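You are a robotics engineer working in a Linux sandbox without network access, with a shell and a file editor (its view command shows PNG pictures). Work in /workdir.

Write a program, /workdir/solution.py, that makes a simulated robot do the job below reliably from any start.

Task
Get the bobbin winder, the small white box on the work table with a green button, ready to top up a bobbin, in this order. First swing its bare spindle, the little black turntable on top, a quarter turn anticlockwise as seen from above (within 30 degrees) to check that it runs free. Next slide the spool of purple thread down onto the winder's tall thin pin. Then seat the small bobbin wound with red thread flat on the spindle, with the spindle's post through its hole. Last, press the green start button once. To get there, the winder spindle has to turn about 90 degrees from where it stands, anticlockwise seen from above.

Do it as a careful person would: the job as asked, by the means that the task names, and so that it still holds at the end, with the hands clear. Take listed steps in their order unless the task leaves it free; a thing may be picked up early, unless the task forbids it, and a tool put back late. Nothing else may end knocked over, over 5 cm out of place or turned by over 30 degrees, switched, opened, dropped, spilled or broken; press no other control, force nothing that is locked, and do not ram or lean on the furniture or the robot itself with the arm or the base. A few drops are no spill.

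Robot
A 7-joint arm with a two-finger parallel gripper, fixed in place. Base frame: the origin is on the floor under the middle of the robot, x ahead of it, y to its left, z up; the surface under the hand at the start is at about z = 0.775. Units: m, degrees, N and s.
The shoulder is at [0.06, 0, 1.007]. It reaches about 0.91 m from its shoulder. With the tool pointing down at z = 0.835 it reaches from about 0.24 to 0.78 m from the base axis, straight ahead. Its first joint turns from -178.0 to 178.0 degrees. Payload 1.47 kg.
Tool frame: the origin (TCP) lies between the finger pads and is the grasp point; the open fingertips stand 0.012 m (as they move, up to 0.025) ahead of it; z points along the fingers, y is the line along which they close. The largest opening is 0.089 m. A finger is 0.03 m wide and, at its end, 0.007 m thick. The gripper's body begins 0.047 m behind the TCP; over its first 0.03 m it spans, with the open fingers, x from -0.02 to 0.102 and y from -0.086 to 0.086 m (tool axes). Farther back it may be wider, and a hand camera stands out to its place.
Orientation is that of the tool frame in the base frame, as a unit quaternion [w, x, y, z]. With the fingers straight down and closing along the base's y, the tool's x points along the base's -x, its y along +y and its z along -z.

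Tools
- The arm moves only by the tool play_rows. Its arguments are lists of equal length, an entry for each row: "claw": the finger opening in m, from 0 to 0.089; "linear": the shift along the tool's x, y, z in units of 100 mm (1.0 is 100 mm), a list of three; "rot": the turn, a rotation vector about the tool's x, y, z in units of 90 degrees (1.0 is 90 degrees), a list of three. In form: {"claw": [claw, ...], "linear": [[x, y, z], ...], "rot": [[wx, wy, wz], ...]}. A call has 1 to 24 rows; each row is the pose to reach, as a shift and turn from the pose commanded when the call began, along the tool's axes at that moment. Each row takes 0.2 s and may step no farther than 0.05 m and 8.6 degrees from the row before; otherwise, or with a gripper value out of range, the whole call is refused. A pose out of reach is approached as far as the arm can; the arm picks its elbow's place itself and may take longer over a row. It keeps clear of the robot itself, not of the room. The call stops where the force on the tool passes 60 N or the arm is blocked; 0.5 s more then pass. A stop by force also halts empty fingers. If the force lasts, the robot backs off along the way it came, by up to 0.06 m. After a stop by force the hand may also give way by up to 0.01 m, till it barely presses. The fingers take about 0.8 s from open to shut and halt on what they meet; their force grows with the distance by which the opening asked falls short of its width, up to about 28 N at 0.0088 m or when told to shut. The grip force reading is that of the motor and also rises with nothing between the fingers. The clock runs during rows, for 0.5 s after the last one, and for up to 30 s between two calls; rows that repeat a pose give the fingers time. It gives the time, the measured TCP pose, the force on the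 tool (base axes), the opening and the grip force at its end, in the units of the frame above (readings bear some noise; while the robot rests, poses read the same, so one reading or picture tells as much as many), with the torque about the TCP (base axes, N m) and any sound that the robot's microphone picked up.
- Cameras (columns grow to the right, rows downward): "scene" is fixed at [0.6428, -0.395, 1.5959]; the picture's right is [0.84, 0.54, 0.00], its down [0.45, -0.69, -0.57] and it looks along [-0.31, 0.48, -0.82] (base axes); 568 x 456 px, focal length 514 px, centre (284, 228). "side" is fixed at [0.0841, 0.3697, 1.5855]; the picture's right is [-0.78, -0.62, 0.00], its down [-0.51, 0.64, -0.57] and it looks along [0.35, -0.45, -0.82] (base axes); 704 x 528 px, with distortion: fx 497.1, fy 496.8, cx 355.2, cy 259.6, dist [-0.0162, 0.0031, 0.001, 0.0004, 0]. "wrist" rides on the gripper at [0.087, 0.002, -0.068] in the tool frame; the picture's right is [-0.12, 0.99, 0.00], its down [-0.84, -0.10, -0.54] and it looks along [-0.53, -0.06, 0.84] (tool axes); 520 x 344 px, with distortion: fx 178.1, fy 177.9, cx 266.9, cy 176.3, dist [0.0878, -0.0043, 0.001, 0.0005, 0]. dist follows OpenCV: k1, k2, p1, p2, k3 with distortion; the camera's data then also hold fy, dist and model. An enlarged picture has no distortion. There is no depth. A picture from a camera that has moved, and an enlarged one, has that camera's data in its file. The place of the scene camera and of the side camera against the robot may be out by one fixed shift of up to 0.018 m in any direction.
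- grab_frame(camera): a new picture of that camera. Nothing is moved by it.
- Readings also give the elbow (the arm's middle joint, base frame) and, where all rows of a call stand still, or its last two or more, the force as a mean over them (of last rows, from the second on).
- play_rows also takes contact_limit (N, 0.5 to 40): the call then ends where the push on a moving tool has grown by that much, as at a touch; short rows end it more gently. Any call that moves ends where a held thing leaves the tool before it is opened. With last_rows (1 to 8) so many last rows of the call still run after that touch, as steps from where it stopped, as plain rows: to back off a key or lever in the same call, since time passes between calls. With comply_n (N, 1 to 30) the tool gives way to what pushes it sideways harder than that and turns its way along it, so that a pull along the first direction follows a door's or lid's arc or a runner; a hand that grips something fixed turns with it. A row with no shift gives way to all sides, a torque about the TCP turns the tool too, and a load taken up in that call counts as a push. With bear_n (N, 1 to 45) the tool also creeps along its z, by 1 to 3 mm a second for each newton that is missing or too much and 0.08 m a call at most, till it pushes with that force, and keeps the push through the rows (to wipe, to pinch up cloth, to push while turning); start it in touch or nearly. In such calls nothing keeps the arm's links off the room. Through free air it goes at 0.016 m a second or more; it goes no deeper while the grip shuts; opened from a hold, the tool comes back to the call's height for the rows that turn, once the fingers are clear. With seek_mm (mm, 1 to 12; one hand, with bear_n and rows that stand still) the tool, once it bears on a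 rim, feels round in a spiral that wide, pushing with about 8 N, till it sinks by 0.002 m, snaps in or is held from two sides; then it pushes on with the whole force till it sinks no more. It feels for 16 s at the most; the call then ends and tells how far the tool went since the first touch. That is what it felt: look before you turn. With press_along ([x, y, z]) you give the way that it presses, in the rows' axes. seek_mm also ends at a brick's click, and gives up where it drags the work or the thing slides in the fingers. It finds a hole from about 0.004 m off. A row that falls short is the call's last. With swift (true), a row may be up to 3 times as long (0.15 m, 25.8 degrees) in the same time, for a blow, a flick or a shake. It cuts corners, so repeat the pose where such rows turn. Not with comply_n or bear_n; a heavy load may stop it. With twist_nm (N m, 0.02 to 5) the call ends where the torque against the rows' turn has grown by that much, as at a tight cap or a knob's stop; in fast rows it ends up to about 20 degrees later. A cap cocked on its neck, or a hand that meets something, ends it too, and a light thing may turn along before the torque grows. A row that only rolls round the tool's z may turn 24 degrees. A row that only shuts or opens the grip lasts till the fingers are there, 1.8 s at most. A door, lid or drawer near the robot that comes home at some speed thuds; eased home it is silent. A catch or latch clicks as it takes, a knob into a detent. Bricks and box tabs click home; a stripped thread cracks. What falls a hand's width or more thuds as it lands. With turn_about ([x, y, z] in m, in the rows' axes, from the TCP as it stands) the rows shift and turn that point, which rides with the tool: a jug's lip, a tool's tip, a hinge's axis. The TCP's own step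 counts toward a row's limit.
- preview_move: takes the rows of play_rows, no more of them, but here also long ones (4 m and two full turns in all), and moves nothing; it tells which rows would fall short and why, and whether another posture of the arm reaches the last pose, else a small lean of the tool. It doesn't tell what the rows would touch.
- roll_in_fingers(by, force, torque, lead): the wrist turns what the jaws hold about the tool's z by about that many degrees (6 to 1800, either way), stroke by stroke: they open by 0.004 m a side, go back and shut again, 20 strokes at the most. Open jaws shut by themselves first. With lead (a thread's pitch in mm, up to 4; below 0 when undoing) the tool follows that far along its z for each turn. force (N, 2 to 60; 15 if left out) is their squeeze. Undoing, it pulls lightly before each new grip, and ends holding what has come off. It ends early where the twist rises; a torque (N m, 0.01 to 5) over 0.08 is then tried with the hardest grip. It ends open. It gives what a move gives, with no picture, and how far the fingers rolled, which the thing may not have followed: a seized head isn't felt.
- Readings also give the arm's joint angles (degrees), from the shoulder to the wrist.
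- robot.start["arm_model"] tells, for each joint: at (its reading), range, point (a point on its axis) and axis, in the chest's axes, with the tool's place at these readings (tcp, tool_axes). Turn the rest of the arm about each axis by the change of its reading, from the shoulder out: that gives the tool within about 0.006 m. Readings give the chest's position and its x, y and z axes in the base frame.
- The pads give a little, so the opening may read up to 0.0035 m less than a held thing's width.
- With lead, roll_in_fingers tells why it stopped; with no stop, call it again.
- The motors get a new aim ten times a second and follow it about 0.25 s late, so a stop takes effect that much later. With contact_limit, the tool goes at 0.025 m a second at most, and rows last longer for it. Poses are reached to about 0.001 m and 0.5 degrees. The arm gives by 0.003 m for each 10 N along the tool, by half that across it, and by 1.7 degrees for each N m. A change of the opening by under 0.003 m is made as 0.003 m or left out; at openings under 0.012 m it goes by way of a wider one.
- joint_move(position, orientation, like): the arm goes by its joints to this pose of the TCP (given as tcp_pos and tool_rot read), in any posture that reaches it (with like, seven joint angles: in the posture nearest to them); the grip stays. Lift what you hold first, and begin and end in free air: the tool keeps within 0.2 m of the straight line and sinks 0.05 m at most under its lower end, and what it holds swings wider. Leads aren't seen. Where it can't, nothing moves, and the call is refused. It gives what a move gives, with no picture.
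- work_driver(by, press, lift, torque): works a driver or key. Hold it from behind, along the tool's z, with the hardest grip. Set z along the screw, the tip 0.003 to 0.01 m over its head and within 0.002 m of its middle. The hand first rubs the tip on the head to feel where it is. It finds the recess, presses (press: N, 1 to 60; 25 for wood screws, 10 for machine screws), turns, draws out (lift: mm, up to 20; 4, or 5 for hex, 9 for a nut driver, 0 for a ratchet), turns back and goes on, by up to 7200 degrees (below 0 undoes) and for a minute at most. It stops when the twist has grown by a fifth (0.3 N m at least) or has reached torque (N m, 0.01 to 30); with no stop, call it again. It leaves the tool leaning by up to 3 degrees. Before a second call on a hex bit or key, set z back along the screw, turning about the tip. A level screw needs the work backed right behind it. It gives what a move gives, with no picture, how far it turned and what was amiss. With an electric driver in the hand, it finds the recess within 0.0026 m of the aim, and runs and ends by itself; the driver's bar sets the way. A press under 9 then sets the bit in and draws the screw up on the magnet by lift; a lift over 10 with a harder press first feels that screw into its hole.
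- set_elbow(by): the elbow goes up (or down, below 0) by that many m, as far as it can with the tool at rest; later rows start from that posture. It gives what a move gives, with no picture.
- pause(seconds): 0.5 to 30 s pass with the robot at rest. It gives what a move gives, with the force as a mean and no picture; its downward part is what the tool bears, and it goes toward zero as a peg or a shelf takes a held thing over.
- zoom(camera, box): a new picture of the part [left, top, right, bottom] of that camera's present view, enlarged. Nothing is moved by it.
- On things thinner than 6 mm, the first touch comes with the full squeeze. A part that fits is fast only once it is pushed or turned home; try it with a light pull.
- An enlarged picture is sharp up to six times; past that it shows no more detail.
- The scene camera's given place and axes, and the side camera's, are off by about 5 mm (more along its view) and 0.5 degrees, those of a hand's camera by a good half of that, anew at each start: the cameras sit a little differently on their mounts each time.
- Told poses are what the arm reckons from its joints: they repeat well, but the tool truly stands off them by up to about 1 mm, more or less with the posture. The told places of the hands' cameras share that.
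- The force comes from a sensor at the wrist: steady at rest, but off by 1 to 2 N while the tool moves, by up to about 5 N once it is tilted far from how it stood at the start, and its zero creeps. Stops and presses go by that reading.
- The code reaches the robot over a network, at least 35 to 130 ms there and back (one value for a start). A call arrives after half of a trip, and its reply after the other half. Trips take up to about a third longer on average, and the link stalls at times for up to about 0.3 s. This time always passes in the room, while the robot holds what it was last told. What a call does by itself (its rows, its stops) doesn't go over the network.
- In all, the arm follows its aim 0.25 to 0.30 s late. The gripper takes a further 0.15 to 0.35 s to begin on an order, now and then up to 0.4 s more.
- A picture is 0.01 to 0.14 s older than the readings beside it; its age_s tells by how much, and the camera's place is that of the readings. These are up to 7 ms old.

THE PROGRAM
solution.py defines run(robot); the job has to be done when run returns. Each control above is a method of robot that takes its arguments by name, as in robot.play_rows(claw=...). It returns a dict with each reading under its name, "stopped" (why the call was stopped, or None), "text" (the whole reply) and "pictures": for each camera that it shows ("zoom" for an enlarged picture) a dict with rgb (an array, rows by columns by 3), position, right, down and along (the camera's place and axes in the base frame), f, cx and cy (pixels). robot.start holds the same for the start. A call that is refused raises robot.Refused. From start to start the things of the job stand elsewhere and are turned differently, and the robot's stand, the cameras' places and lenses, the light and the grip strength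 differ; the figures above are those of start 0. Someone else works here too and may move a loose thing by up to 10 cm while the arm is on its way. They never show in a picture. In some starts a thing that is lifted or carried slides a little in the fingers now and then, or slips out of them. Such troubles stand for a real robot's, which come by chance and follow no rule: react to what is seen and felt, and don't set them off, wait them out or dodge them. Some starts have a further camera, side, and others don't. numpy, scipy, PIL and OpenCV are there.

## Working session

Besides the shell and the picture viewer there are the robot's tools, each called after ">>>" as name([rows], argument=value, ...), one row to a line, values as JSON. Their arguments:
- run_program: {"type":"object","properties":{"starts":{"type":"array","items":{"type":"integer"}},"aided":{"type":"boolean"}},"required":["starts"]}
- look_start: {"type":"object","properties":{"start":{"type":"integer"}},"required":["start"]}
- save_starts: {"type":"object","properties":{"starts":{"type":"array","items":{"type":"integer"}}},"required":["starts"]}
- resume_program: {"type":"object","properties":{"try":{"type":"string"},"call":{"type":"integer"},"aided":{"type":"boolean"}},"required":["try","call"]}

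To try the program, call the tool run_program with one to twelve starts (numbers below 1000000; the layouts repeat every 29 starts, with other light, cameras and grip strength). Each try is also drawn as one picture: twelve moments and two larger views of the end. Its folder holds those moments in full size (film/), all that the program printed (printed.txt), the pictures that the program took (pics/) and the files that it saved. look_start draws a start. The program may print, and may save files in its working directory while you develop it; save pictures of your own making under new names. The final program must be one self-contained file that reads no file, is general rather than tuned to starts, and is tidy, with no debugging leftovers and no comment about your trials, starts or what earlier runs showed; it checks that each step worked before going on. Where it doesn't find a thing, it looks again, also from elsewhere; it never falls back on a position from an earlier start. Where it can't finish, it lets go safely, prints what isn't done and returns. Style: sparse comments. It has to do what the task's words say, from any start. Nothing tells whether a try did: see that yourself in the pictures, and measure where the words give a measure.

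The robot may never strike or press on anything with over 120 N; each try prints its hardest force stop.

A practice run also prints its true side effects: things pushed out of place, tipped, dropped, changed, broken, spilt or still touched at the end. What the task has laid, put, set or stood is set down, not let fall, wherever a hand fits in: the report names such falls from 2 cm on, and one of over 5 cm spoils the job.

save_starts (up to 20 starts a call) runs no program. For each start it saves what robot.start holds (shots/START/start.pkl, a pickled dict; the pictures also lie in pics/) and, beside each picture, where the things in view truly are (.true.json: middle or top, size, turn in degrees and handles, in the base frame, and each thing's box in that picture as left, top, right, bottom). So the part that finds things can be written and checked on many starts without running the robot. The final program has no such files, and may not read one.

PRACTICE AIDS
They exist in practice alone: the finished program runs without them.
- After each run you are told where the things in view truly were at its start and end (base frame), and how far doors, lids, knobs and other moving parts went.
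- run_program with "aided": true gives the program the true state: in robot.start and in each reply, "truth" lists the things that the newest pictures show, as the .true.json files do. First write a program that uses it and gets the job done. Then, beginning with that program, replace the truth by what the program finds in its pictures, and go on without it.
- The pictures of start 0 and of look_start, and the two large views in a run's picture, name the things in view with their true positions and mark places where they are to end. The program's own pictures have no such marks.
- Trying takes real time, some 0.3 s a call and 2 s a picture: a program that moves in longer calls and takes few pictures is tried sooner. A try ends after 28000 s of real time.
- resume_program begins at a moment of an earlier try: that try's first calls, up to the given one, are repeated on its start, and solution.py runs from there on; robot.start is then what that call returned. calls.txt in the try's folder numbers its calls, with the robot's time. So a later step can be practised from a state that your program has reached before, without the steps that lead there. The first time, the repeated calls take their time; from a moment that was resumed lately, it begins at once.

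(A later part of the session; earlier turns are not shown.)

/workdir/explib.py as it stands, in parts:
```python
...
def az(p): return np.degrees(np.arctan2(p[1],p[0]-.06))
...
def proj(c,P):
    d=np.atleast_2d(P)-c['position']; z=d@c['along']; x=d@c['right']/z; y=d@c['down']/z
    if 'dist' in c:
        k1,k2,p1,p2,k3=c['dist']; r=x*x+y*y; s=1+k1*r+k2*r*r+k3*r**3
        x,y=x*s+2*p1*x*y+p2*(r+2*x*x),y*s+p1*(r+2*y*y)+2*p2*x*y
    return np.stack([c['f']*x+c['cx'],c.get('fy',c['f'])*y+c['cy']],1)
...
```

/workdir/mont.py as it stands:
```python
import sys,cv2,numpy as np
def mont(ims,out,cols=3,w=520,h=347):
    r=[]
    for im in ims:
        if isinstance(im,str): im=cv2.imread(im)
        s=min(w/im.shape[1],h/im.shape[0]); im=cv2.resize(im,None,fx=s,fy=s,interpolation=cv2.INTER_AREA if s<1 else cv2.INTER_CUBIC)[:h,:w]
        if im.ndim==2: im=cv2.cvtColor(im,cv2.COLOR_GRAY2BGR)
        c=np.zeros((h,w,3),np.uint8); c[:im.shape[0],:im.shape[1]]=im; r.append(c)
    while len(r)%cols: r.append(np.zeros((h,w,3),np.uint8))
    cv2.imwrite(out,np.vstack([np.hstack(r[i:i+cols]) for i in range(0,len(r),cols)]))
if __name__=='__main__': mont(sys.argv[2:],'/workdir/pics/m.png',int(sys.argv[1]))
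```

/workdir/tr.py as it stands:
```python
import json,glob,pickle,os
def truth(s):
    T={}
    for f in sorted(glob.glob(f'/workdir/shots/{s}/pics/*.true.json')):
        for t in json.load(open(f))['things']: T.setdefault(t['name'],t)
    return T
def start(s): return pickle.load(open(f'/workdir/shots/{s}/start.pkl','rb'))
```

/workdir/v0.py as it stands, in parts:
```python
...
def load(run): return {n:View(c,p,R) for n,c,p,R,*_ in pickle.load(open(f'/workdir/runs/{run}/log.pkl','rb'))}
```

```bash
cd /workdir; cat > t1.py <<'E'
from explib import *
from mont import mont
import itertools
def boxes(w,cam):
    t=.025-.013*(w/.089)**4; B=[]
    for s in (-1,1):
        for x,y0,y1,z0,z1 in [(.015,w/2,w/2+.007,t-.016,t),(.016,w/2,w/2+.015,t-.04,t-.016),(.018,w/2,w/2+.026,t-.056,t-.04),(.02,w/2,w/2+.042,-.08,t-.056)]:
            B.append([(-x,min(s*y0,s*y1),z0),(x,max(s*y0,s*y1),z1)])
    B+=[[(-.04,-.055,-.17),(.04,.055,-.055)],[cam-.022,cam+.022],[(.04,-.012,-.14),(.09,.012,-.07)],[(-.075,-.022,-.135),(-.04,.022,-.075)],[(-.045,-.045,-.29),(.045,.045,-.17)]]
    return B
ims=[]
for run,names in [('006_start11',['hand0','hand3','hand5']),('006_start3',['hand0','hand2','hand5'])]:
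    L={n:(c,p,R) for n,c,p,R,_ in pickle.load(open(f'runs/{run}/log.pkl','rb'))}
    c,p,R=L['bin_w0']; cam=R.T@(c['position']-p)
    for n in names:
        c,p,R=L[n]; im=c['rgb'][:,:,::-1].copy(); w={'0':.04,'1':.04,'2':.089,'3':.089,'4':.03,'5':.03}[n[-1]]
        im=(255*(im/255.)**.7).astype(np.uint8)
        for lo,hi in boxes(w,cam):
            P=np.array(list(itertools.product(*zip(lo,hi))))@R.T+p
            cv2.polylines(im,[cv2.convexHull(proj(c,P).astype(np.int32))],True,(0,0,255),1)
        u=np.array([np.cos(np.radians(az(p))),np.sin(np.radians(az(p))),0]); W=p-R[:,2]*.247-u*.076
        for q in (W+np.cross([0,0,1],u)*.04,W-np.cross([0,0,1],u)*.04):
            cv2.circle(im,tuple(proj(c,q)[0].astype(int)),int(.055*c['f']/((q-c['position'])@c['along'])),(255,0,0),1)
        ims.append(im)
mont(ims,'pics/m.png',3,568,440)
E
python3 t1.py
```

```text
(no output)
```

View /workdir/pics/m.png

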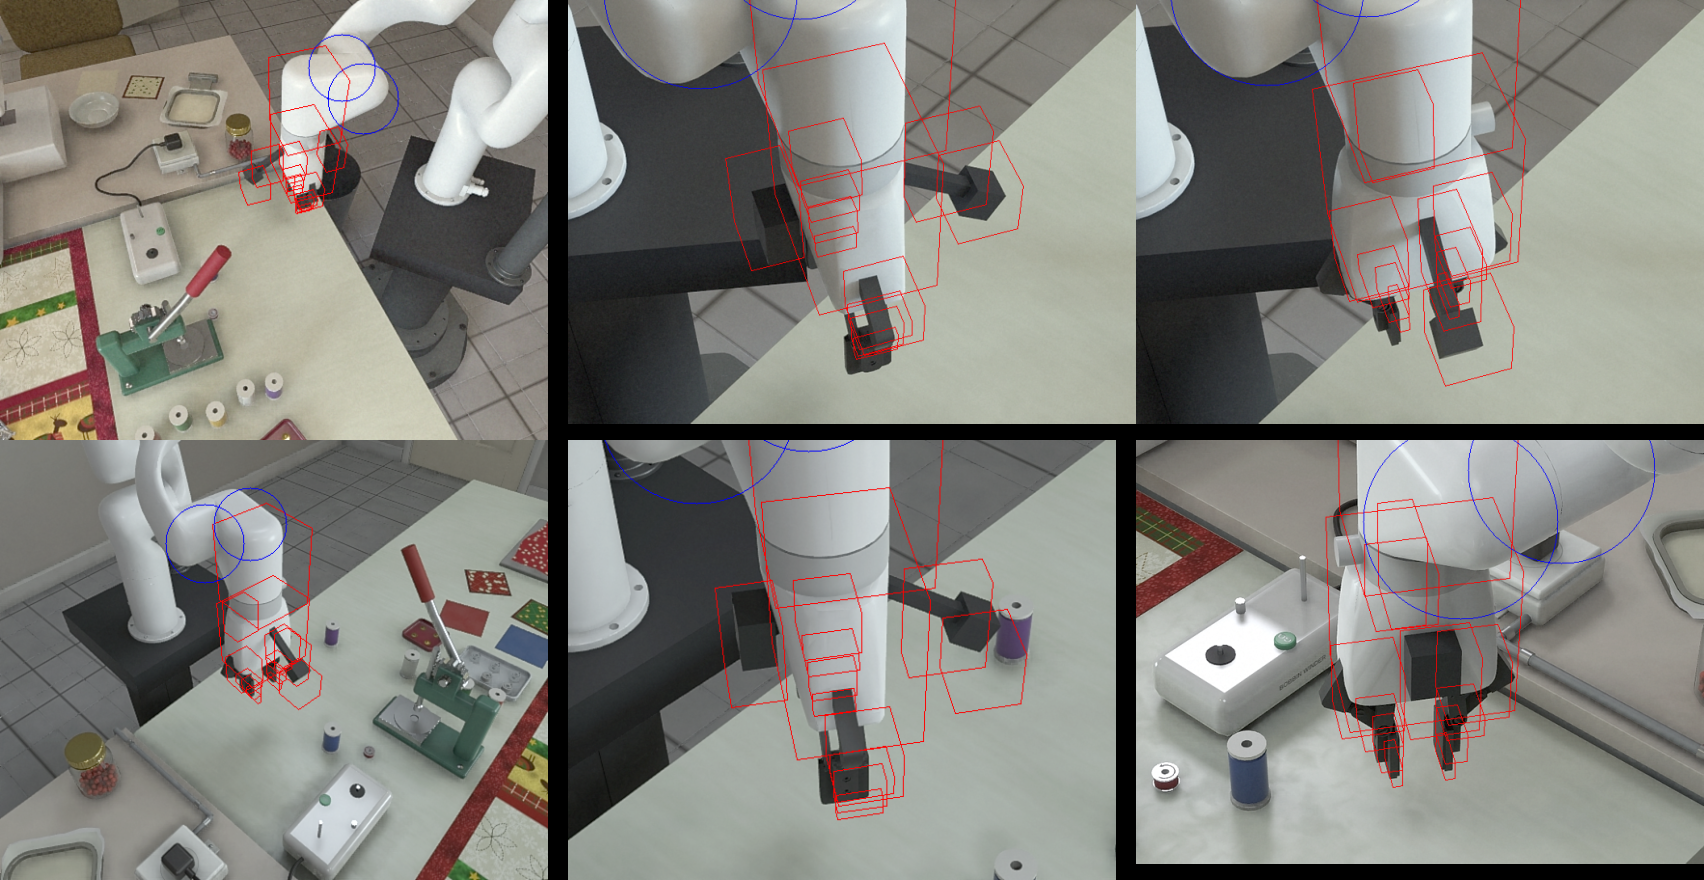

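```bash
cd /workdir; cat > t2.py <<'E'
import numpy as np,cv2,pickle,time
from mont import mont
from scipy.spatial import cKDTree
class View:
    def __init__(s,c):
        s.rgb=c['rgb']; s.pos=np.array(c['position']); s.R=np.stack([c['right'],c['down'],c['along']],1)
        s.K=np.array([[c['f'],0,c['cx']-.5],[0,c.get('fy',c['f']),c['cy']-.5],[0,0,1]])
        if 'dist' in c:
            m=cv2.initUndistortRectifyMap(s.K,np.array(c['dist']),None,s.K,s.rgb.shape[1::-1],cv2.CV_32FC1)
            s.rgb=cv2.remap(np.maximum(s.rgb,1),*m,cv2.INTER_LINEAR)
def feat(v):
    g=np.log(v.rgb.astype(np.float32)+20); g=cv2.GaussianBlur(g,(0,0),.9)
    ok=cv2.erode((v.rgb.max(2)>0).astype(np.uint8),np.ones((7,7)))>0
    return g,ok
def sweep(vs,ztop=1.15,zlow=0.3):
    ref=vs[0]; F=[feat(v) for v in vs]; size=ref.rgb.shape[1::-1]; Ki=np.linalg.inv(ref.K)
    def H(v,z): return v.K@v.R.T@(np.eye(3)+np.outer(ref.pos-v.pos,[0,0,1])/(z-ref.pos[2]))@ref.R@Ki
    def warp(g,v,z): return cv2.warpPerspective(g,H(v,z),size,flags=cv2.INTER_LINEAR|cv2.WARP_INVERSE_MAP,borderValue=0)
    G=[]
    for v,(g,ok) in zip(vs,F):
        w=warp(g,v,.745); k=w[...,0]>2.9
        G.append(np.where(ok[...,None],g+np.median((F[0][0]-w)[k],axis=0),0).astype(np.float32))
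    b=max(np.linalg.norm(v.pos-ref.pos) for v in vs)
    zs=ref.pos[2]-1/np.arange(1/(ref.pos[2]-zlow),1/(ref.pos[2]-ztop),.7/(ref.K[0,0]*b))
    C=np.empty((len(zs),)+size[::-1],np.float16); one=np.ones((1,3),np.float32)/3
    for i,z in enumerate(zs):
        c=[cv2.blur(np.minimum(cv2.transform(cv2.absdiff(warp(g,v,z),G[0]),one),.25),(5,5)) for g,v in zip(G[1:],vs[1:])]
        C[i]=(sum(c)-np.maximum.reduce(c))/3
    j=C.argmin(0); best=C.min(0).astype(np.float32)
    other=np.ones_like(best)
    for i in range(len(zs)): other=np.where(abs(j-i)>5,np.minimum(other,C[i]),other)
    ok=(other>best*1.25+.006)&(best<.08)&F[0][1]&(j>0)&(j<len(zs)-1)
    d=np.where(ok,j,-99).astype(np.int16); cv2.filterSpeckles(d,-99,20,1); ok=d>=0
    yy,xx=np.nonzero(ok); D=np.c_[xx,yy,np.ones(len(xx))]@Ki.T@ref.R.T
    P=ref.pos+D*((zs[j[ok]]-ref.pos[2])/D[:,2])[:,None]
    return P,np.where(ok,zs[j],np.nan)
def col(z): return cv2.applyColorMap((np.sqrt(np.clip((np.nan_to_num(z)-.735)/.35,0,1))*255).astype(np.uint8),cv2.COLORMAP_TURBO)
def top(P,c):
    im=np.zeros((347,520,3),np.uint8); P=P[P[:,2]>.752]; P=P[np.argsort(P[:,2])]
    u=np.c_[260+(P[:,1]-c[1])*-700,173-(P[:,0]-c[0])*700].astype(int); k=(u>=0).all(1)&(u<[520,347]).all(1)
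    im[u[k,1],u[k,0]]=col(P[k,2])[:,0]; return im
if __name__=='__main__':
  ims=[]
  for run,c0 in [('006_start11',(.4,.5)),('006_start3',(.6,.05))]:
    L={n:c for n,c,p,R,_ in pickle.load(open(f'runs/{run}/log.pkl','rb'))}
    for k in 'wz':
        vs=[View(L[f'bin_{k}{i}']) for i in range(5)]; t=time.time(); P,Zm=sweep(vs,zlow=-.1 if k=='w' else .6); print(time.time()-t,len(P),np.sort(P[:,2])[-20])
        m=col(Zm); m[np.isnan(Zm)]=0; ims+=[vs[0].rgb[:,:,::-1],m,top(P,c0)]
  mont(ims,'pics/m.png',3)
E
python3 t2.py
```

```text
1.4220898151397705 75656 1.1139678942052869
4.159888744354248 36979 1.0695310004041647
1.6761388778686523 73983 1.0691478576945566
4.361480951309204 38597 0.9500928345987605
```

View /workdir/pics/m.png

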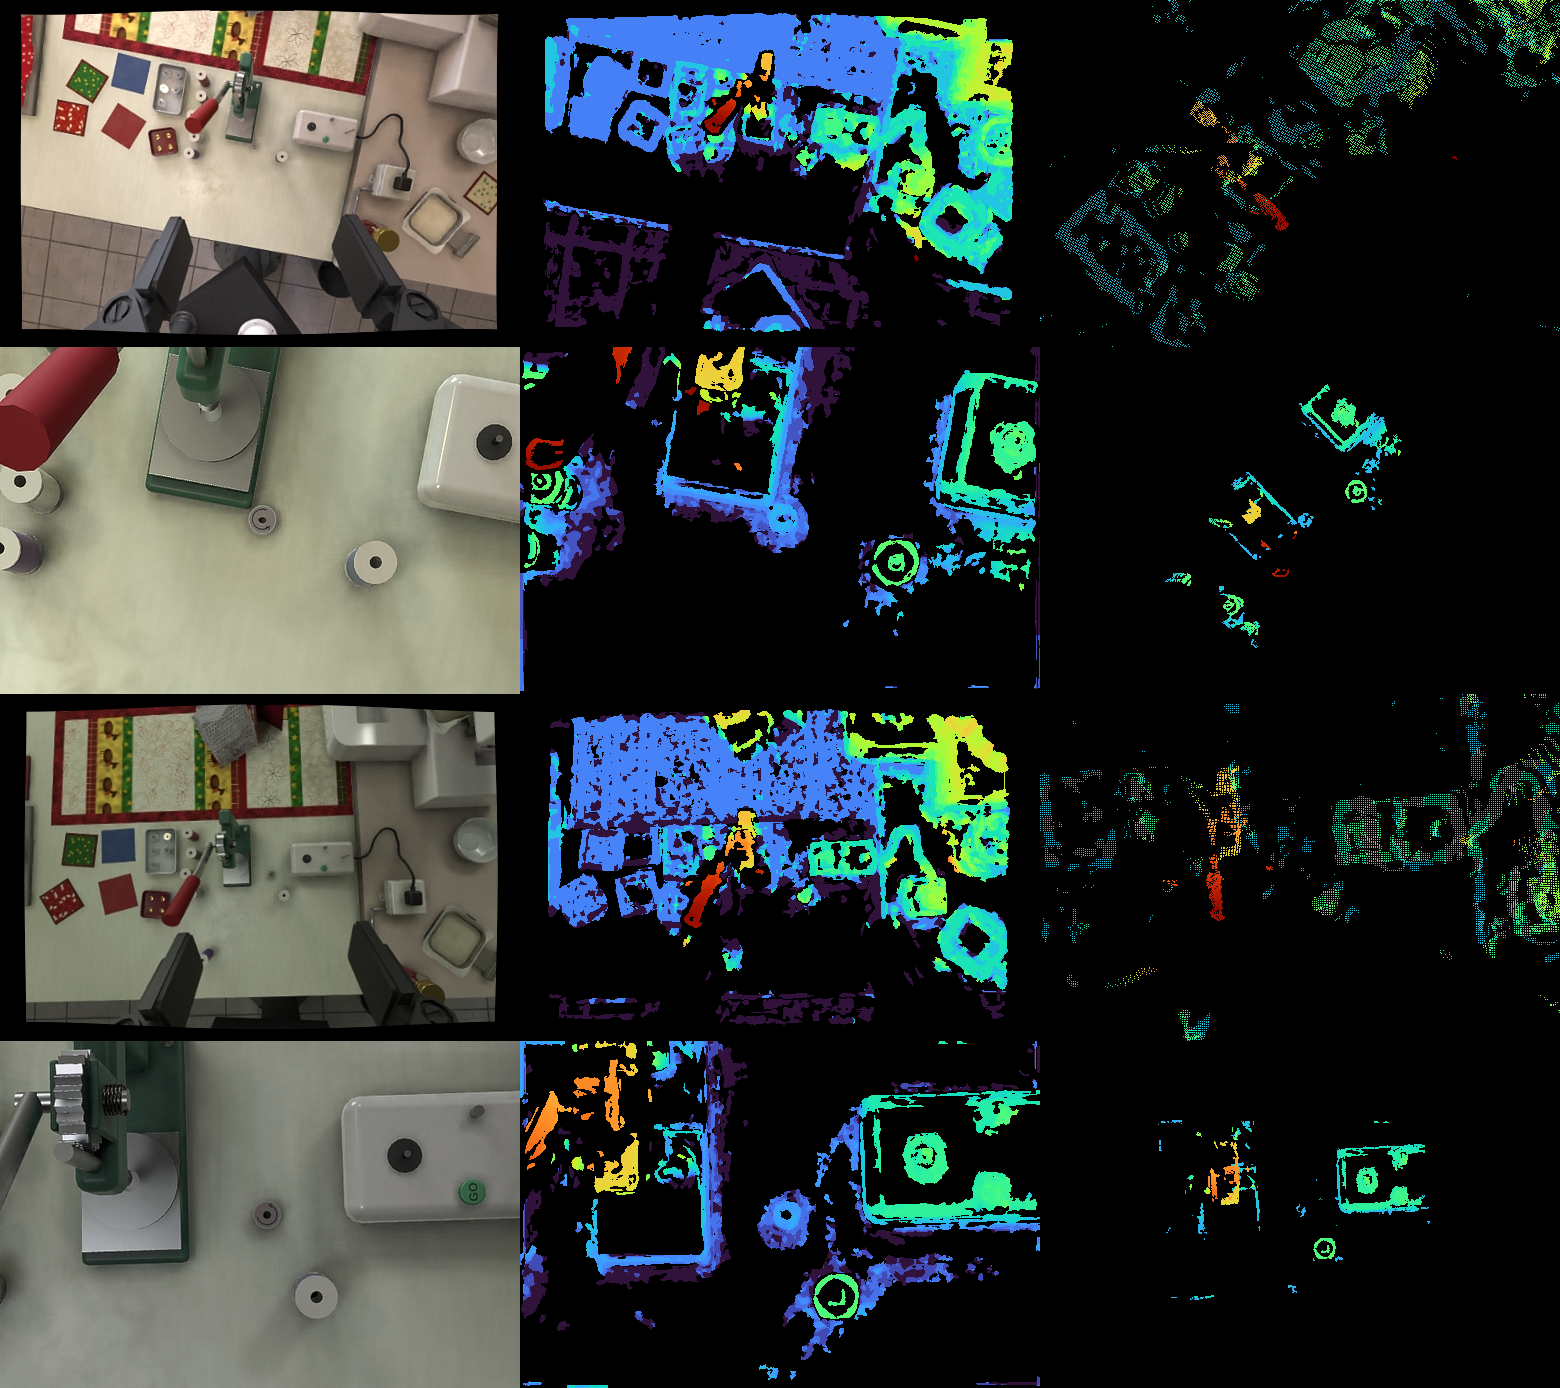

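>>> save_starts(starts=[29,30,31,32,33,34,35,36,37,38,39,40,41,42,43,58,59,60,61,62])

```text
shots/29: start.pkl, pics/000_scene.true.json, pics/000_wrist.true.json, pics/000_side.true.json
shots/30: start.pkl, pics/000_scene.true.json, pics/000_wrist.true.json, pics/000_side.true.json
shots/31: start.pkl, pics/000_scene.true.json, pics/000_wrist.true.json, pics/000_side.true.json
shots/32: start.pkl, pics/000_scene.true.json, pics/000_wrist.true.json, pics/000_side.true.json
shots/33: start.pkl, pics/000_scene.true.json, pics/000_wrist.true.json, pics/000_side.true.json
shots/34: start.pkl, pics/000_scene.true.json, pics/000_wrist.true.json, pics/000_side.true.json
shots/35: start.pkl, pics/000_scene.true.json, pics/000_wrist.true.json, pics/000_side.true.json
shots/36: start.pkl, pics/000_scene.true.json, pics/000_wrist.true.json, pics/000_side.true.json
shots/37: start.pkl, pics/000_scene.true.json, pics/000_wrist.true.json, pics/000_side.true.json
shots/38: start.pkl, pics/000_scene.true.json, pics/000_wrist.true.json, pics/000_side.true.json
shots/39: start.pkl, pics/000_scene.true.json, pics/000_wrist.true.json, pics/000_side.true.json
shots/40: start.pkl, pics/000_scene.true.json, pics/000_wrist.true.json, pics/000_side.true.json
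shots/41: start.pkl, pics/000_scene.true.json, pics/000_wrist.true.json, pics/000_side.true.json
shots/42: start.pkl, pics/000_scene.true.json, pics/000_wrist.true.json, pics/000_side.true.json
shots/43: start.pkl, pics/000_scene.true.json, pics/000_wrist.true.json, pics/000_side.true.json
shots/58: start.pkl, pics/000_scene.true.json, pics/000_wrist.true.json, pics/000_side.true.json
shots/59: start.pkl, pics/000_scene.true.json, pics/000_wrist.true.json, pics/000_side.true.json
shots/60: start.pkl, pics/000_scene.true.json, pics/000_wrist.true.json, pics/000_side.true.json
shots/61: start.pkl, pics/000_scene.true.json, pics/000_wrist.true.json, pics/000_side.true.json
shots/62: start.pkl, pics/000_scene.true.json, pics/000_wrist.true.json, pics/000_side.true.json
```

```bash
cd /workdir; cat > t3.py <<'E'
from tr import *
from explib import *
import os
S=sorted(int(s) for s in os.listdir('shots'))
out={}
for s in S:
    d=start(s)
    if 'side' not in d['pictures']: print('no side',s)
    if s>=29:
        a,b=truth(s),truth(s%29); print(s,[(np.array(a[n]['centre'])-b[n]['centre']).round(3).tolist() for n in ('thread spool','wound bobbin','winder spindle')]) if s<32 else 0
    for cam,c in d['pictures'].items():
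        T={}
        for t in json.load(open(f'shots/{s}/pics/000_{cam}.true.json'))['things']: T.setdefault(t['name'],t)
        if cam=='scene':
            miss=[n for n in ('thread spool','wound bobbin','winder start button','winder spindle') if 'box' not in T.get(n,{})]
            if miss: print(s,'scene misses',miss)
        L=np.log(c['rgb']+10.)
        for n,w in [('thread spool',(.5,-1,.5)),('wound bobbin',(1,-1,0)),('winder start button',(-1,1,0)),('winder spindle',(-1,-1,-1))]:
            if 'box' not in T.get(n,{}): continue
            l,t,r,b=T[n]['box']; p=L[t:b,l:r].reshape(-1,3)
            if len(p)<20: continue
            k=np.argsort(-p@w)[:max(3,len(p)//(10 if n=='wound bobbin' else 5))]; m=p[k].mean(0)
            bg=np.median(L[max(t-5,0):b+5,max(l-5,0):r+5].reshape(-1,3),0)
            out.setdefault((n,cam=='wrist'),[]).append([m[0]-m[1],m[2]-m[1],m.mean(),bg[0]-bg[1],bg[2]-bg[1],bg.mean()-m.mean()])
for k,v in out.items():
    print(k,len(v)); print(np.percentile(v,[0,8,50,92,100],axis=0).round(2).T.tolist())
E
python3 t3.py
```

```text
29 [[0.0, 0.0, 0.0], [0.0, 0.0, 0.0], [0.0, 0.0, 0.0]]
30 [[0.0, 0.0, 0.0], [0.0, 0.0, 0.0], [0.0, 0.0, 0.0]]
31 [[0.0, 0.0, 0.0], [0.0, 0.0, 0.0], [0.0, 0.0, 0.0]]
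('thread spool', False) 70
[[0.02, 0.19, 0.28, 0.38, 0.94], [0.09, 0.32, 0.46, 0.6, 0.66], [3.59, 3.84, 4.12, 4.38, 4.65], [-0.2, -0.09, -0.01, 0.06, 0.15], [-0.21, -0.16, -0.09, -0.03, 0.02], [0.32, 0.5, 0.81, 0.99, 1.14]]
('wound bobbin', False) 70
[[0.04, 0.23, 0.63, 0.88, 1.08], [-0.4, -0.21, -0.05, 0.07, 0.22], [2.85, 3.26, 3.72, 4.32, 4.71], [-0.2, -0.09, -0.01, 0.06, 0.09], [-0.23, -0.16, -0.1, -0.04, 0.02], [0.31, 0.64, 1.29, 1.69, 2.11]]
('winder start button', False) 70
[[-0.77, -0.68, -0.48, -0.33, -0.25], [-0.54, -0.52, -0.37, -0.21, -0.13], [3.64, 3.88, 4.26, 4.56, 4.74], [-0.19, -0.09, -0.02, 0.05, 0.11], [-0.17, -0.12, -0.06, 0.01, 0.04], [0.46, 0.51, 0.71, 1.11, 1.32]]
('winder spindle', False) 70
[[-0.3, -0.11, 0.0, 0.12, 0.3], [-0.24, -0.16, -0.06, 0.04, 0.33], [2.58, 3.17, 3.64, 3.89, 4.32], [-0.18, -0.08, 0.01, 0.07, 0.11], [-0.16, -0.1, -0.04, 0.02, 0.06], [1.11, 1.28, 1.39, 1.85, 2.79]]
('thread spool', True) 27
[[-0.05, -0.03, 0.18, 0.33, 0.37], [-0.1, -0.02, 0.3, 0.45, 0.48], [3.76, 3.88, 4.07, 4.79, 5.14], [-0.13, -0.1, -0.04, 0.03, 0.1], [-0.2, -0.17, -0.11, -0.02, -0.01], [0.01, 0.3, 0.88, 1.03, 1.2]]
('winder start button', True) 35
[[-0.53, -0.48, -0.37, -0.25, -0.22], [-0.37, -0.35, -0.29, -0.19, -0.14], [4.04, 4.17, 4.41, 4.61, 4.82], [-0.13, -0.09, -0.02, 0.06, 0.11], [-0.13, -0.12, -0.06, 0.02, 0.03], [0.3, 0.46, 0.58, 0.85, 1.22]]
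('wound bobbin', True) 27
[[-0.02, 0.02, 0.22, 0.41, 0.56], [-0.29, -0.17, -0.05, 0.04, 0.08], [3.6, 3.67, 4.01, 4.52, 4.69], [-0.13, -0.11, -0.04, 0.05, 0.09], [-0.19, -0.16, -0.1, -0.03, 0.01], [0.44, 0.47, 0.93, 1.35, 1.42]]
('winder spindle', True) 33
[[-0.14, -0.11, -0.02, 0.12, 0.15], [-0.17, -0.12, -0.03, 0.03, 0.08], [3.32, 3.59, 3.85, 3.99, 4.1], [-0.11, -0.07, -0.01, 0.08, 0.12], [-0.13, -0.11, -0.04, 0.02, 0.05], [1.0, 1.07, 1.26, 1.51, 1.69]]
```

```bash
mkdir -p /workdir/src; cd /workdir; cat > src/a_vision.py <<'E'
"""Ready the bobbin winder: turn its spindle, put on the spool, seat the bobbin, press start."""
import itertools
from collections import namedtuple

import cv2
import numpy as np
from scipy.optimize import least_squares
from scipy.spatial import cKDTree
from scipy.spatial.transform import Rotation

UP = np.array([0.0, 0.0, 1.0])
norm = np.linalg.norm

# A part is a stack of drums (radius, from, to) on one axis; the first drum has the colour.
Part = namedtuple("Part", "name colour drums radius half")
SPOOL = Part("purple spool", "purple",
             ((0.0141, -0.0236, 0.0236), (0.0151, 0.0246, 0.027), (0.0151, -0.027, -0.0246)), 0.0151, 0.027)
BOBBIN = Part("red bobbin", "red",
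              ((0.00935, -0.00466, 0.00466), (0.01013, 0.00466, 0.00585), (0.01013, -0.00585, -0.00466)),
              0.0102, 0.00585)
DISC = Part("spindle", "dark", ((0.01187, -0.002, 0.0), (0.003, 0.0, 0.0115)), 0.012, 0.0)
BUTTON = Part("start button", "green", ((0.009, -0.005, 0.0),), 0.009, 0.0)

# Heights on the winder count from the top of the spindle's disc.
FOOT, DECK, BUTTON_TOP, POST_TOP, PIN_TOP = -0.0473, -0.0023, 0.003, 0.011, 0.0432
BUTTON_PLACE, PIN_PLACE = -0.027 - 0.045j, -0.095j
PIN_RADIUS = 0.0025
USUAL_TABLE_HEIGHT = 0.75


class Failed(Exception):
    """A step cannot be done."""


class Slipped(Failed):
    """The held part has left the fingers."""


def unit(v):
    return v / np.maximum(norm(v, axis=-1, keepdims=True), 1e-12)


def wrap(degrees):
    return (degrees + 180.0) % 360.0 - 180.0


def bearing(v):
    return np.degrees(np.arctan2(v[1], v[0]))


def towards(degrees):
    return np.array([np.cos(np.radians(degrees)), np.sin(np.radians(degrees)), 0.0])


def apart(a, b):
    """Distance as seen from above."""
    return norm((a - b)[..., :2], axis=-1)


def frame_about(axis):
    x = unit(np.cross(np.eye(3)[np.argmin(np.abs(axis))], axis))
    return np.stack([x, np.cross(axis, x), axis], axis=1)


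# ---------------------------------------------------------------- seeing

class Fix(namedtuple("Fix", "part centre axis view")):
    """Where one view shows a part."""

    @property
    def tilt(self):
        return np.degrees(np.arccos(min(1.0, abs(self.axis[2]))))

    def at_height(self, z):
        return self.view.meet(self.view.project(self.centre), z * UP)


class View:
    """A picture without distortion, with the pose of its camera."""

    def __init__(self, picture, cast=0.0):
        self.rgb = np.ascontiguousarray(picture["rgb"])
        self.cast = cast
        self.pos = np.array(picture["position"], float)
        self.rot = np.stack([picture["right"], picture["down"], picture["along"]], axis=1).astype(float)
        self.f = picture["f"]
        self.lens = np.array([[self.f, 0, picture["cx"] - 0.5],
                              [0, picture.get("fy", self.f), picture["cy"] - 0.5], [0, 0, 1]])
        self.size = self.rgb.shape[1::-1]
        self.dist = np.array(picture.get("dist", np.zeros(5)), float)
        if self.dist.any():
            maps = cv2.initUndistortRectifyMap(self.lens, self.dist, None, self.lens, self.size, cv2.CV_32FC1)
            self.rgb = cv2.remap(np.maximum(self.rgb, 1), *maps, cv2.INTER_LINEAR)
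        self.smooth = cv2.GaussianBlur(self.rgb.astype(np.float32), (0, 0), 0.9)

    def remount(self, tool, mount):
        """Shift and turn the camera by mount, given in the tool's axes."""
        self.pos = self.pos + tool @ mount[:3]
        self.rot = Rotation.from_rotvec(tool @ mount[3:]).as_matrix() @ self.rot

    def project(self, points):
        seen = (points - self.pos) @ self.rot @ self.lens.T
        return seen[..., :2] / seen[..., 2:]

    def rays(self, pixels):
        flat = (pixels - self.lens[:2, 2]) / np.diag(self.lens)[:2]
        return np.concatenate([flat, np.ones_like(flat[..., :1])], axis=-1) @ self.rot.T

    def meet(self, pixels, point, normal=UP):
        """Where the pixels' rays meet the plane through point."""
        rays = self.rays(pixels)
        return self.pos + rays * np.expand_dims((point - self.pos) @ normal / (rays @ normal), -1)

    def scale(self, point):
        """Pixels for each metre at that point."""
        return self.f / ((point - self.pos) @ self.rot[:, 2])

    def sample(self, pixels):
        pixels = pixels.astype(np.float32)
        return cv2.remap(self.smooth, pixels[..., 0], pixels[..., 1], cv2.INTER_LINEAR,
                         borderMode=cv2.BORDER_REPLICATE)

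    def tint(self, colour, rgb=None):
        """How strongly pixels show the colour; over 1 they count as having it."""
        r, g, b = np.moveaxis(np.log((self.smooth if rgb is None else rgb) + 10.0) - self.cast, -1, 0)
        if colour == "purple":
            return np.minimum.reduce([(r - g) / 0.09, (b - g) / 0.22, (b - r + 0.3) / 0.2])
        if colour == "red":
            return np.minimum((r - g) / 0.38, (r - b) / 0.3)
        if colour == "green":
            return np.minimum((g - r) / 0.18, (g - b) / 0.07)
        return (np.log(np.median(self.smooth[::4, ::4]) + 10.0) - (r + g + b) / 3) / 0.7


def colour_cast(picture):
    logs = np.log(picture["rgb"][::3, ::3].reshape(-1, 3) + 10.0)
    light = logs.mean(axis=1, keepdims=True)
    return np.median((logs - light)[light[:, 0] > np.median(light)], axis=0)


def blobs(mask):
    """The pixels of each connected patch."""
    count, labels, stats, _ = cv2.connectedComponentsWithStats(mask.astype(np.uint8))
    for label in range(1, count):
        left, top, width, height, area = stats[label]
        if area > 2:
            yield np.argwhere(labels[top:top + height, left:left + width] == label)[:, ::-1] + [left, top]


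def first_drum(part, eye, rays):
    """Which drum each ray meets first, or -1; in the part's own axes."""
    a = (rays[:, :2] ** 2).sum(axis=1) + 1e-15
    b = rays[:, :2] @ eye[:2]
    entries = []
    for radius, low, high in part.drums:
        square = b * b - a * (eye[:2] @ eye[:2] - radius ** 2)
        root = np.sqrt(np.abs(square))
        ends = (np.array([[low], [high]]) - eye[2]) / (rays[:, 2] + 1e-15)
        enter, leave = np.maximum((-b - root) / a, ends.min(axis=0)), np.minimum((root - b) / a, ends.max(axis=0))
        entries.append(np.where((square > 0) & (enter < leave), enter, np.inf))
    return np.where(np.isfinite(np.min(entries, axis=0)), np.argmin(entries, axis=0), -1)


def outline(part, eye):
    """Points and outward normals of the coloured patch's border, in the part's own axes."""
    points, tangents, owners = [], [], []
    angles = np.linspace(0, 2 * np.pi, 96, endpoint=False)
    ring = np.stack([np.cos(angles), np.sin(angles), 0 * angles], axis=1)
    for index, (radius, low, high) in enumerate(part.drums):
        lines = [(ring * radius + UP * z, np.cross(UP, ring)) for z in (low, high)]
        heights = np.arange(low + 0.0007, high - 0.0005, 0.0008)[:, None]
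        graze = np.degrees(np.arccos(radius / max(radius, norm(eye[:2]))))
        lines += [(towards(bearing(eye) + side) * radius + UP * heights, UP + 0 * heights) for side in (-graze, graze)]
        for line, tangent in lines:
            points.append(line)
            tangents.append(tangent)
            owners += [index] * len(line)
    points = np.concatenate(points)
    normals = unit(np.cross(np.concatenate(tangents), points - eye))
    one, other = (first_drum(part, eye, points + normals * step - eye) for step in (1e-4, -1e-4))
    normals[one == 0] *= -1
    border = ((one == 0) != (other == 0)) & ((one == owners) | (other == owners))
    return points[border], normals[border]


def find_edges(view, part, points, normals, reach):
    """Search across each border point for the edge at which the part's colour ends."""
    pixels = view.project(points)
    across = (view.project(points + normals * 1e-4) - pixels) / 1e-4
    scale = norm(across, axis=1, keepdims=True)
    across = across / scale
    span, pad = int(reach * scale.mean()) + 2, max(3, int(0.17 * part.radius * scale.mean()))
    rgb = view.sample(pixels[:, None] + across[:, None] * np.arange(-span - pad, span + pad + 1)[:, None])
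    total = np.cumsum(np.clip(view.tint(part.colour, rgb), -1.0, 2.5), axis=1)
    steps = np.arange(2 * span + 1) + pad
    drop = (2 * total[:, steps] - total[:, steps - pad] - total[:, steps + pad]) / pad
    slope = norm(rgb[:, steps + 1] - rgb[:, steps - 1], axis=2)
    strength = slope / (rgb[:, steps].mean(axis=2) + 25.0) * np.clip(drop, 0.0, 1.0)
    rows = np.arange(len(points))
    best = np.clip(strength.argmax(axis=1), 1, 2 * span - 1)
    for _ in range(2):
        best = np.clip(best + np.argmax([slope[rows, best + k] for k in (-1, 0, 1)], axis=0) - 1, 1, 2 * span - 1)
    before, peak, after = (slope[rows, best + k] for k in (-1, 0, 1))
    found = (peak > 5) & (peak >= before) & (peak >= after) & (drop[rows, best] > 0.3)
    offset = best - span + np.clip((after - before) / np.maximum(4 * peak - 2 * before - 2 * after, 1e-6), -0.5, 0.5)
    return pixels + across * offset[:, None], across / scale, found


def refine(view, part, centre, axis=UP, reach=0.003):
    """Fit the part's outline to the picture's edges; its known size gives the range."""
    grain = max(0.00015, 0.7 / view.scale(centre))
    stiffness = 0.002 if part.half else 10.0
    for width in np.geomspace(reach, 3 * grain, 6):
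        frame = frame_about(axis)
        points, normals = (v @ frame.T for v in outline(part, (view.pos - centre) @ frame))
        if len(points) < 20 or not 100 < view.scale(centre) < 40000:
            return None
        edges, across, found = find_edges(view, part, points + centre, normals, width)
        if found.sum() < 15:
            return None
        points, edges, across = points[found], edges[found], across[found]

        def misses(x):
            return ((view.project(centre + x[:3] + points + np.cross(frame[:, :2] @ x[3:], points)) - edges)
                    * across).sum(axis=1)

        miss, step = misses(np.zeros(5)), np.zeros(5)
        slopes = np.stack([(misses(row * 1e-6) - miss) / 1e-6 for row in np.eye(5)], axis=1)
        damping = np.diag([0.01, 0.01, 0.01, stiffness, stiffness]) ** 2
        for _ in range(12):
            weighted = slopes.T / (1 + ((miss + slopes @ step) / (0.5 * width)) ** 2) ** 2
            step = -np.linalg.solve(weighted @ slopes + damping, weighted @ miss)
        fitting = (np.abs(misses(step)) < 2 * grain).sum() / len(found)
        centre, axis = centre + step[:3], unit(axis + np.cross(frame[:, :2] @ step[3:], axis))
    return Fix(part, centre, axis, view) if fitting > 0.45 else None


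def first_guesses(view, part, pixels, middle, axes):
    """Poses that lay the part's coloured patch over these pixels, the best first."""
    extent = 1.9 * np.hypot(part.radius, part.half) * view.scale(middle)
    steps = np.linspace(-extent, extent, 64)
    grid = np.stack(np.meshgrid(steps, steps), axis=-1).reshape(-1, 2) + pixels.mean(axis=0)
    seen = cKDTree(pixels).query(grid, distance_upper_bound=0.75)[0] < 1
    guesses = []
    for axis in axes:
        frame, centre = frame_about(axis), middle
        for _ in range(3):
            drawn = first_drum(part, (view.pos - centre) @ frame, view.rays(grid) @ frame) == 0
            if drawn.any():
                centre = centre + middle - view.meet(grid[drawn].mean(axis=0), middle, view.rot[:, 2])
        guesses.append(((drawn & seen).sum() / max(1, (drawn | seen).sum()), centre, axis))
    return [guess[1:] for guess in sorted(guesses, key=lambda guess: -guess[0])[:3] if guess[0] > 0.35]


def locate(view, part, near, within, axes=None, normal=UP, depth=0.06):
    """Find the part within that distance of near, and about as far away as the plane through near."""
    if axes is None:
        axes = [UP] + [towards(a) for a in range(0, 180, 15) if part.half]
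    area = 4 * part.radius * (part.half or part.radius)
    patches = [(view.meet(pixels.mean(axis=0), near, normal), pixels) for pixels in blobs(view.tint(part.colour) > 1)]
    for middle, pixels in sorted(patches, key=lambda patch: norm(patch[0] - near)):
        if norm(middle - near) > within + part.radius + part.half:
            break
        if not 0.1 < len(pixels) / view.scale(middle) ** 2 / area < 2.6:
            continue
        for centre, axis in first_guesses(view, part, pixels, middle, axes):
            centre = view.meet(view.project(centre), near, normal)
            fix = refine(view, part, centre, axis, 0.35 * part.radius)
            if fix and abs((fix.centre - near) @ normal) < depth + 0.03 * norm(middle - view.pos):
                return fix
    return None


def likely_places(view, part, height):
    """Lone patches of the part's colour and size in a wide view, the likeliest first."""
    tint = view.tint(part.colour, view.rgb)
    mask = view.tint(part.colour) > 0.6
    area = 4 * part.radius * (part.half or part.radius)
    places = []
    for pixels in blobs(mask):
        place = view.meet(pixels.mean(axis=0), height * UP)
        if view.scale(place) < 0 or not 0.2 < norm(place[:2]) < 0.95:
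            continue
        size = len(pixels) / view.scale(place) ** 2 / area
        left, top = np.maximum(pixels.mean(axis=0) - 0.03 * view.scale(place), 0).astype(int)
        side = int(0.06 * view.scale(place)) + 1
        alone = len(pixels) / max(len(pixels), mask[top:top + side, left:left + side].sum())
        strength = min(1.5, np.percentile(tint[pixels[:, 1], pixels[:, 0]], 80))
        if 0.08 < size < 2.6:
            places.append((alone * strength * min(1.0, size / 0.5, 1.3 / size), place))
    return [place for score, place in sorted(places, key=lambda item: -item[0]) if score > 0.1]


def locate_winder(view, near, within):
    """The start button and the spindle, if both show, the right distance apart."""
    button = locate(view, BUTTON, near, within)
    if not button:
        return None
    place = button.at_height(near[2])
    disc = locate(view, DISC, place - BUTTON_TOP * UP, abs(BUTTON_PLACE))
    if disc and abs(apart(disc.at_height(near[2] - BUTTON_TOP), place) / abs(BUTTON_PLACE) - 1) < 0.2:
        return button, disc
    return None


def locate_pin(views, foot):
    """Where, round foot, the views show both flanks of an upright pin; None if they don't."""
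    steps = np.arange(-0.005, 0.0051, 0.0002)
    places = foot + np.stack(np.meshgrid(steps, steps, [0.0]), axis=-1).reshape(-1, 3)
    heights = np.linspace(0.004, PIN_TOP - DECK - 0.003, 40)[:, None] * UP
    flanks = []
    for view, side in itertools.product(views, (-1, 1)):
        out = side * unit(np.cross(UP, foot - view.pos))
        inner, outer = (view.sample(view.project(places[:, None] + heights + out * (PIN_RADIUS + step)))
                        for step in (-0.0004, 0.0003))
        flanks.append(np.minimum(np.abs(np.log((inner + 10) / (outer + 10))).mean(axis=2), 0.15).mean(axis=1))
    contrast = np.exp(np.log(np.array(flanks) + 1e-4).mean(axis=0))
    if contrast.max() < 2.5 * np.median(contrast):
        return None
    return places[contrast > 0.9 * contrast.max()].mean(axis=0)


def solve_mount(fixes, tools):
    """From views of one point, how the hand camera sits off its told pose, and the point."""
    def misses(x):
        out = [x[3:6] / 0.003, x[6:9] / 0.005, x[9:] / 0.02]
        for fix, tool in zip(fixes, tools):
            sight = Rotation.from_rotvec(tool @ x[6:9]).apply(fix.centre - fix.view.pos) * (1 + x[9])
            miss = fix.view.pos + tool @ x[3:6] + sight - x[:3]
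            out.append(miss @ frame_about(unit(sight)) / [0.0002, 0.0002, 0.025 * sight @ sight])
        return np.concatenate(out)

    start = least_squares(misses, np.concatenate([fixes[0].centre, np.zeros(7)])).x
    solved = least_squares(misses, start, loss="soft_l1", f_scale=1.5).x
    return solved[3:9], solved[:3]


def sweep_heights(ref, others, table, lowest):
    """Plane-sweep stereo: the points in space that make the edges of the view ref."""
    def warp(image, view, z):
        plane = np.eye(3) + np.outer(ref.pos - view.pos, UP) / (z - ref.pos[2])
        return cv2.warpPerspective(image, view.lens @ view.rot.T @ plane @ ref.rot @ np.linalg.inv(ref.lens),
                                   ref.size, flags=cv2.INTER_LINEAR | cv2.WARP_INVERSE_MAP)

    def levels(view, gain=0.0):
        inside = cv2.erode(view.rgb.max(axis=2), np.ones((7, 7), np.uint8)) > 0
        logs = np.clip(80 * np.log(view.smooth / 20 + 1) + 25 + gain, 1, 255)
        return (logs * (inside | ~view.dist.any())[..., None]).astype(np.uint8)

    base, images = levels(ref), []
    for view in others:
        laid = warp(levels(view), view, table)
        shared = (laid[..., 0] > 20) & (base[..., 0] > 20)
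        images.append(levels(view, np.median(base[shared] - laid[shared].astype(float), axis=0) if shared.any() else 0))
    baseline = np.median([norm(view.pos - ref.pos) for view in others])
    heights = ref.pos[2] - 1 / np.arange(1 / (ref.pos[2] - lowest), 1 / 0.19, 0.8 / (ref.f * baseline))
    slope = cv2.morphologyEx(base, cv2.MORPH_GRADIENT, np.ones((3, 3), np.uint8)).max(axis=2)
    edge = (slope > 6) & (cv2.erode(base[..., 0], np.ones((5, 5), np.uint8), borderValue=0) > 0)
    costs = []
    for z in heights:
        each = [cv2.blur(np.minimum(cv2.transform(cv2.absdiff(warp(image, view, z), base), np.ones((1, 3))), 60) * 4,
                         (5, 5))[edge] for image, view in zip(images, others)]
        costs.append(np.sum(each, axis=0, dtype=np.int16) - np.max(each, axis=0))
    costs = np.array(costs)
    best, least = costs.argmin(axis=0), costs.min(axis=0)
    rival = np.where(np.abs(np.arange(len(heights))[:, None] - best) > 5, costs, 999).min(axis=0)
    sure = (rival > 1.2 * least + 18) & (least < 260) & (best > 0) & (best < len(heights) - 1)
    planes = np.full(edge.shape, -99, np.int16)
    planes[edge] = np.where(sure, best, -99)
    cv2.filterSpeckles(planes, -99, 8, 1)
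    rays = ref.rays(np.argwhere(planes >= 0)[:, ::-1].astype(float))
    return ref.pos + rays * ((heights[planes[planes >= 0]] - ref.pos[2]) / rays[:, 2])[:, None]


def stereo_points(views, table, lowest):
    """The points on which at least two of the views' sweeps agree."""
    clouds = [sweep_heights(ref, [view for view in views if view is not ref], table, lowest) for ref in views]
    pixel = (views[0].pos[2] - table) / views[0].f * np.array([1.5, 1.5, 4.0])
    trees = [cKDTree(cloud / pixel) for cloud in clouds]
    points = np.concatenate(clouds)
    votes = sum(np.isfinite(tree.query(points / pixel, distance_upper_bound=1.0)[0]).astype(int) for tree in trees)
    return points[votes >= 3]
E
cat > t4.py <<'E'
exec(open('src/a_vision.py').read())
import pickle,time
np.set_printoptions(suppress=True,linewidth=200,precision=2)
from tr import start
cast=colour_cast(start(0)['pictures']['wrist'])
L={n:(c,p,R) for n,c,p,R,*_ in pickle.load(open('runs/003_start0/log.pkl','rb'))}
def V(n,m=np.zeros(6)):
    v=View(L[n][0],cast); v.remount(L[n][2],m); return v
sp=np.array([.643,-.044,.795])
t=time.time(); F=[locate(V(f'sp{i}'),DISC,sp,.02) for i in range(9)]; T=[L[f'sp{i}'][2] for i in range(9)]; print(time.time()-t)
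for idx in [(1,2,3,5,8),(0,2,4,5,6,7),range(9)]:
    m,X=solve_mount([F[i] for i in idx],[T[i] for i in idx]); print(m*1000,X*1000)
for i in range(9): print(i,(locate(V(f'sp{i}',m),DISC,sp,.02).centre-X)*1000)
for part,g,names in [(SPOOL,[.323,.036,.775],['so0','so1','so2','so3']),(BOBBIN,[.346,.232,.754],['bo0','bo1','bo2','bo3'])]:
    for n in names:
        f=locate(V(n,m),part,np.array(g),.03); print(n,f and (f.centre*1000,f.tilt.round(1),(f.centre-L[n][1])@L[n][2]*1000))
for part,names in [(SPOOL,['so4']),(BOBBIN,['bo4','bo5','bo6','bo7'])]:
    for n in names:
        f=locate(V(n,m),part,L[n][1]-UP*.021,.01); print(n,f and (f.centre*1000,f.tilt.round(1),(f.centre-L[n][1])@L[n][2]*1000))
for idx in [(0,1),(0,4),(1,4),(2,3,4),range(5)]:
    p=locate_pin([V(f'pin{i}',m) for i in idx],np.array([.645,-.139,.793])); print(idx,None if p is None else p*1000)
E
python3 t4.py | sed 's/np.float64//g;s/array//g'
```

```text
0.2677745819091797Traceback (most recent call last):
  File "/workdir/t4.py", line 12, in <module>
    m,X=solve_mount([F[i] for i in idx],[T[i] for i in idx]); print(m*1000,X*1000)
        ~~~~~~~~~~~^^^^^^^^^^^^^^^^^^^^^^^^^^^^^^^^^^^^^^^^^
  File "<string>", line 333, in solve_mount
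    return func(*args, **kwargs)
    vector_fun = VectorFunction(
        fun_wrapped,
    ...<6 lines>...
        workers=workers
    )
    self._update_fun()
    ~~~~~~~~~~~~~~~~^^
    self.f = self.fun_wrapped(xp_copy(self.x))
             ~~~~~~~~~~~~~~~~^^^^^^^^^^^^^^^^^
    return np.atleast_1d(self.fun(x))
                         ~~~~~~~~^^^
    return self.f(x, *self.args, **self.kwargs)
           ~~~~~~^^^^^^^^^^^^^^^^^^^^^^^^^^^^^^
  File "<string>", line 328, in misses
AttributeError: 'NoneType' object has no attribute 'centre'
```

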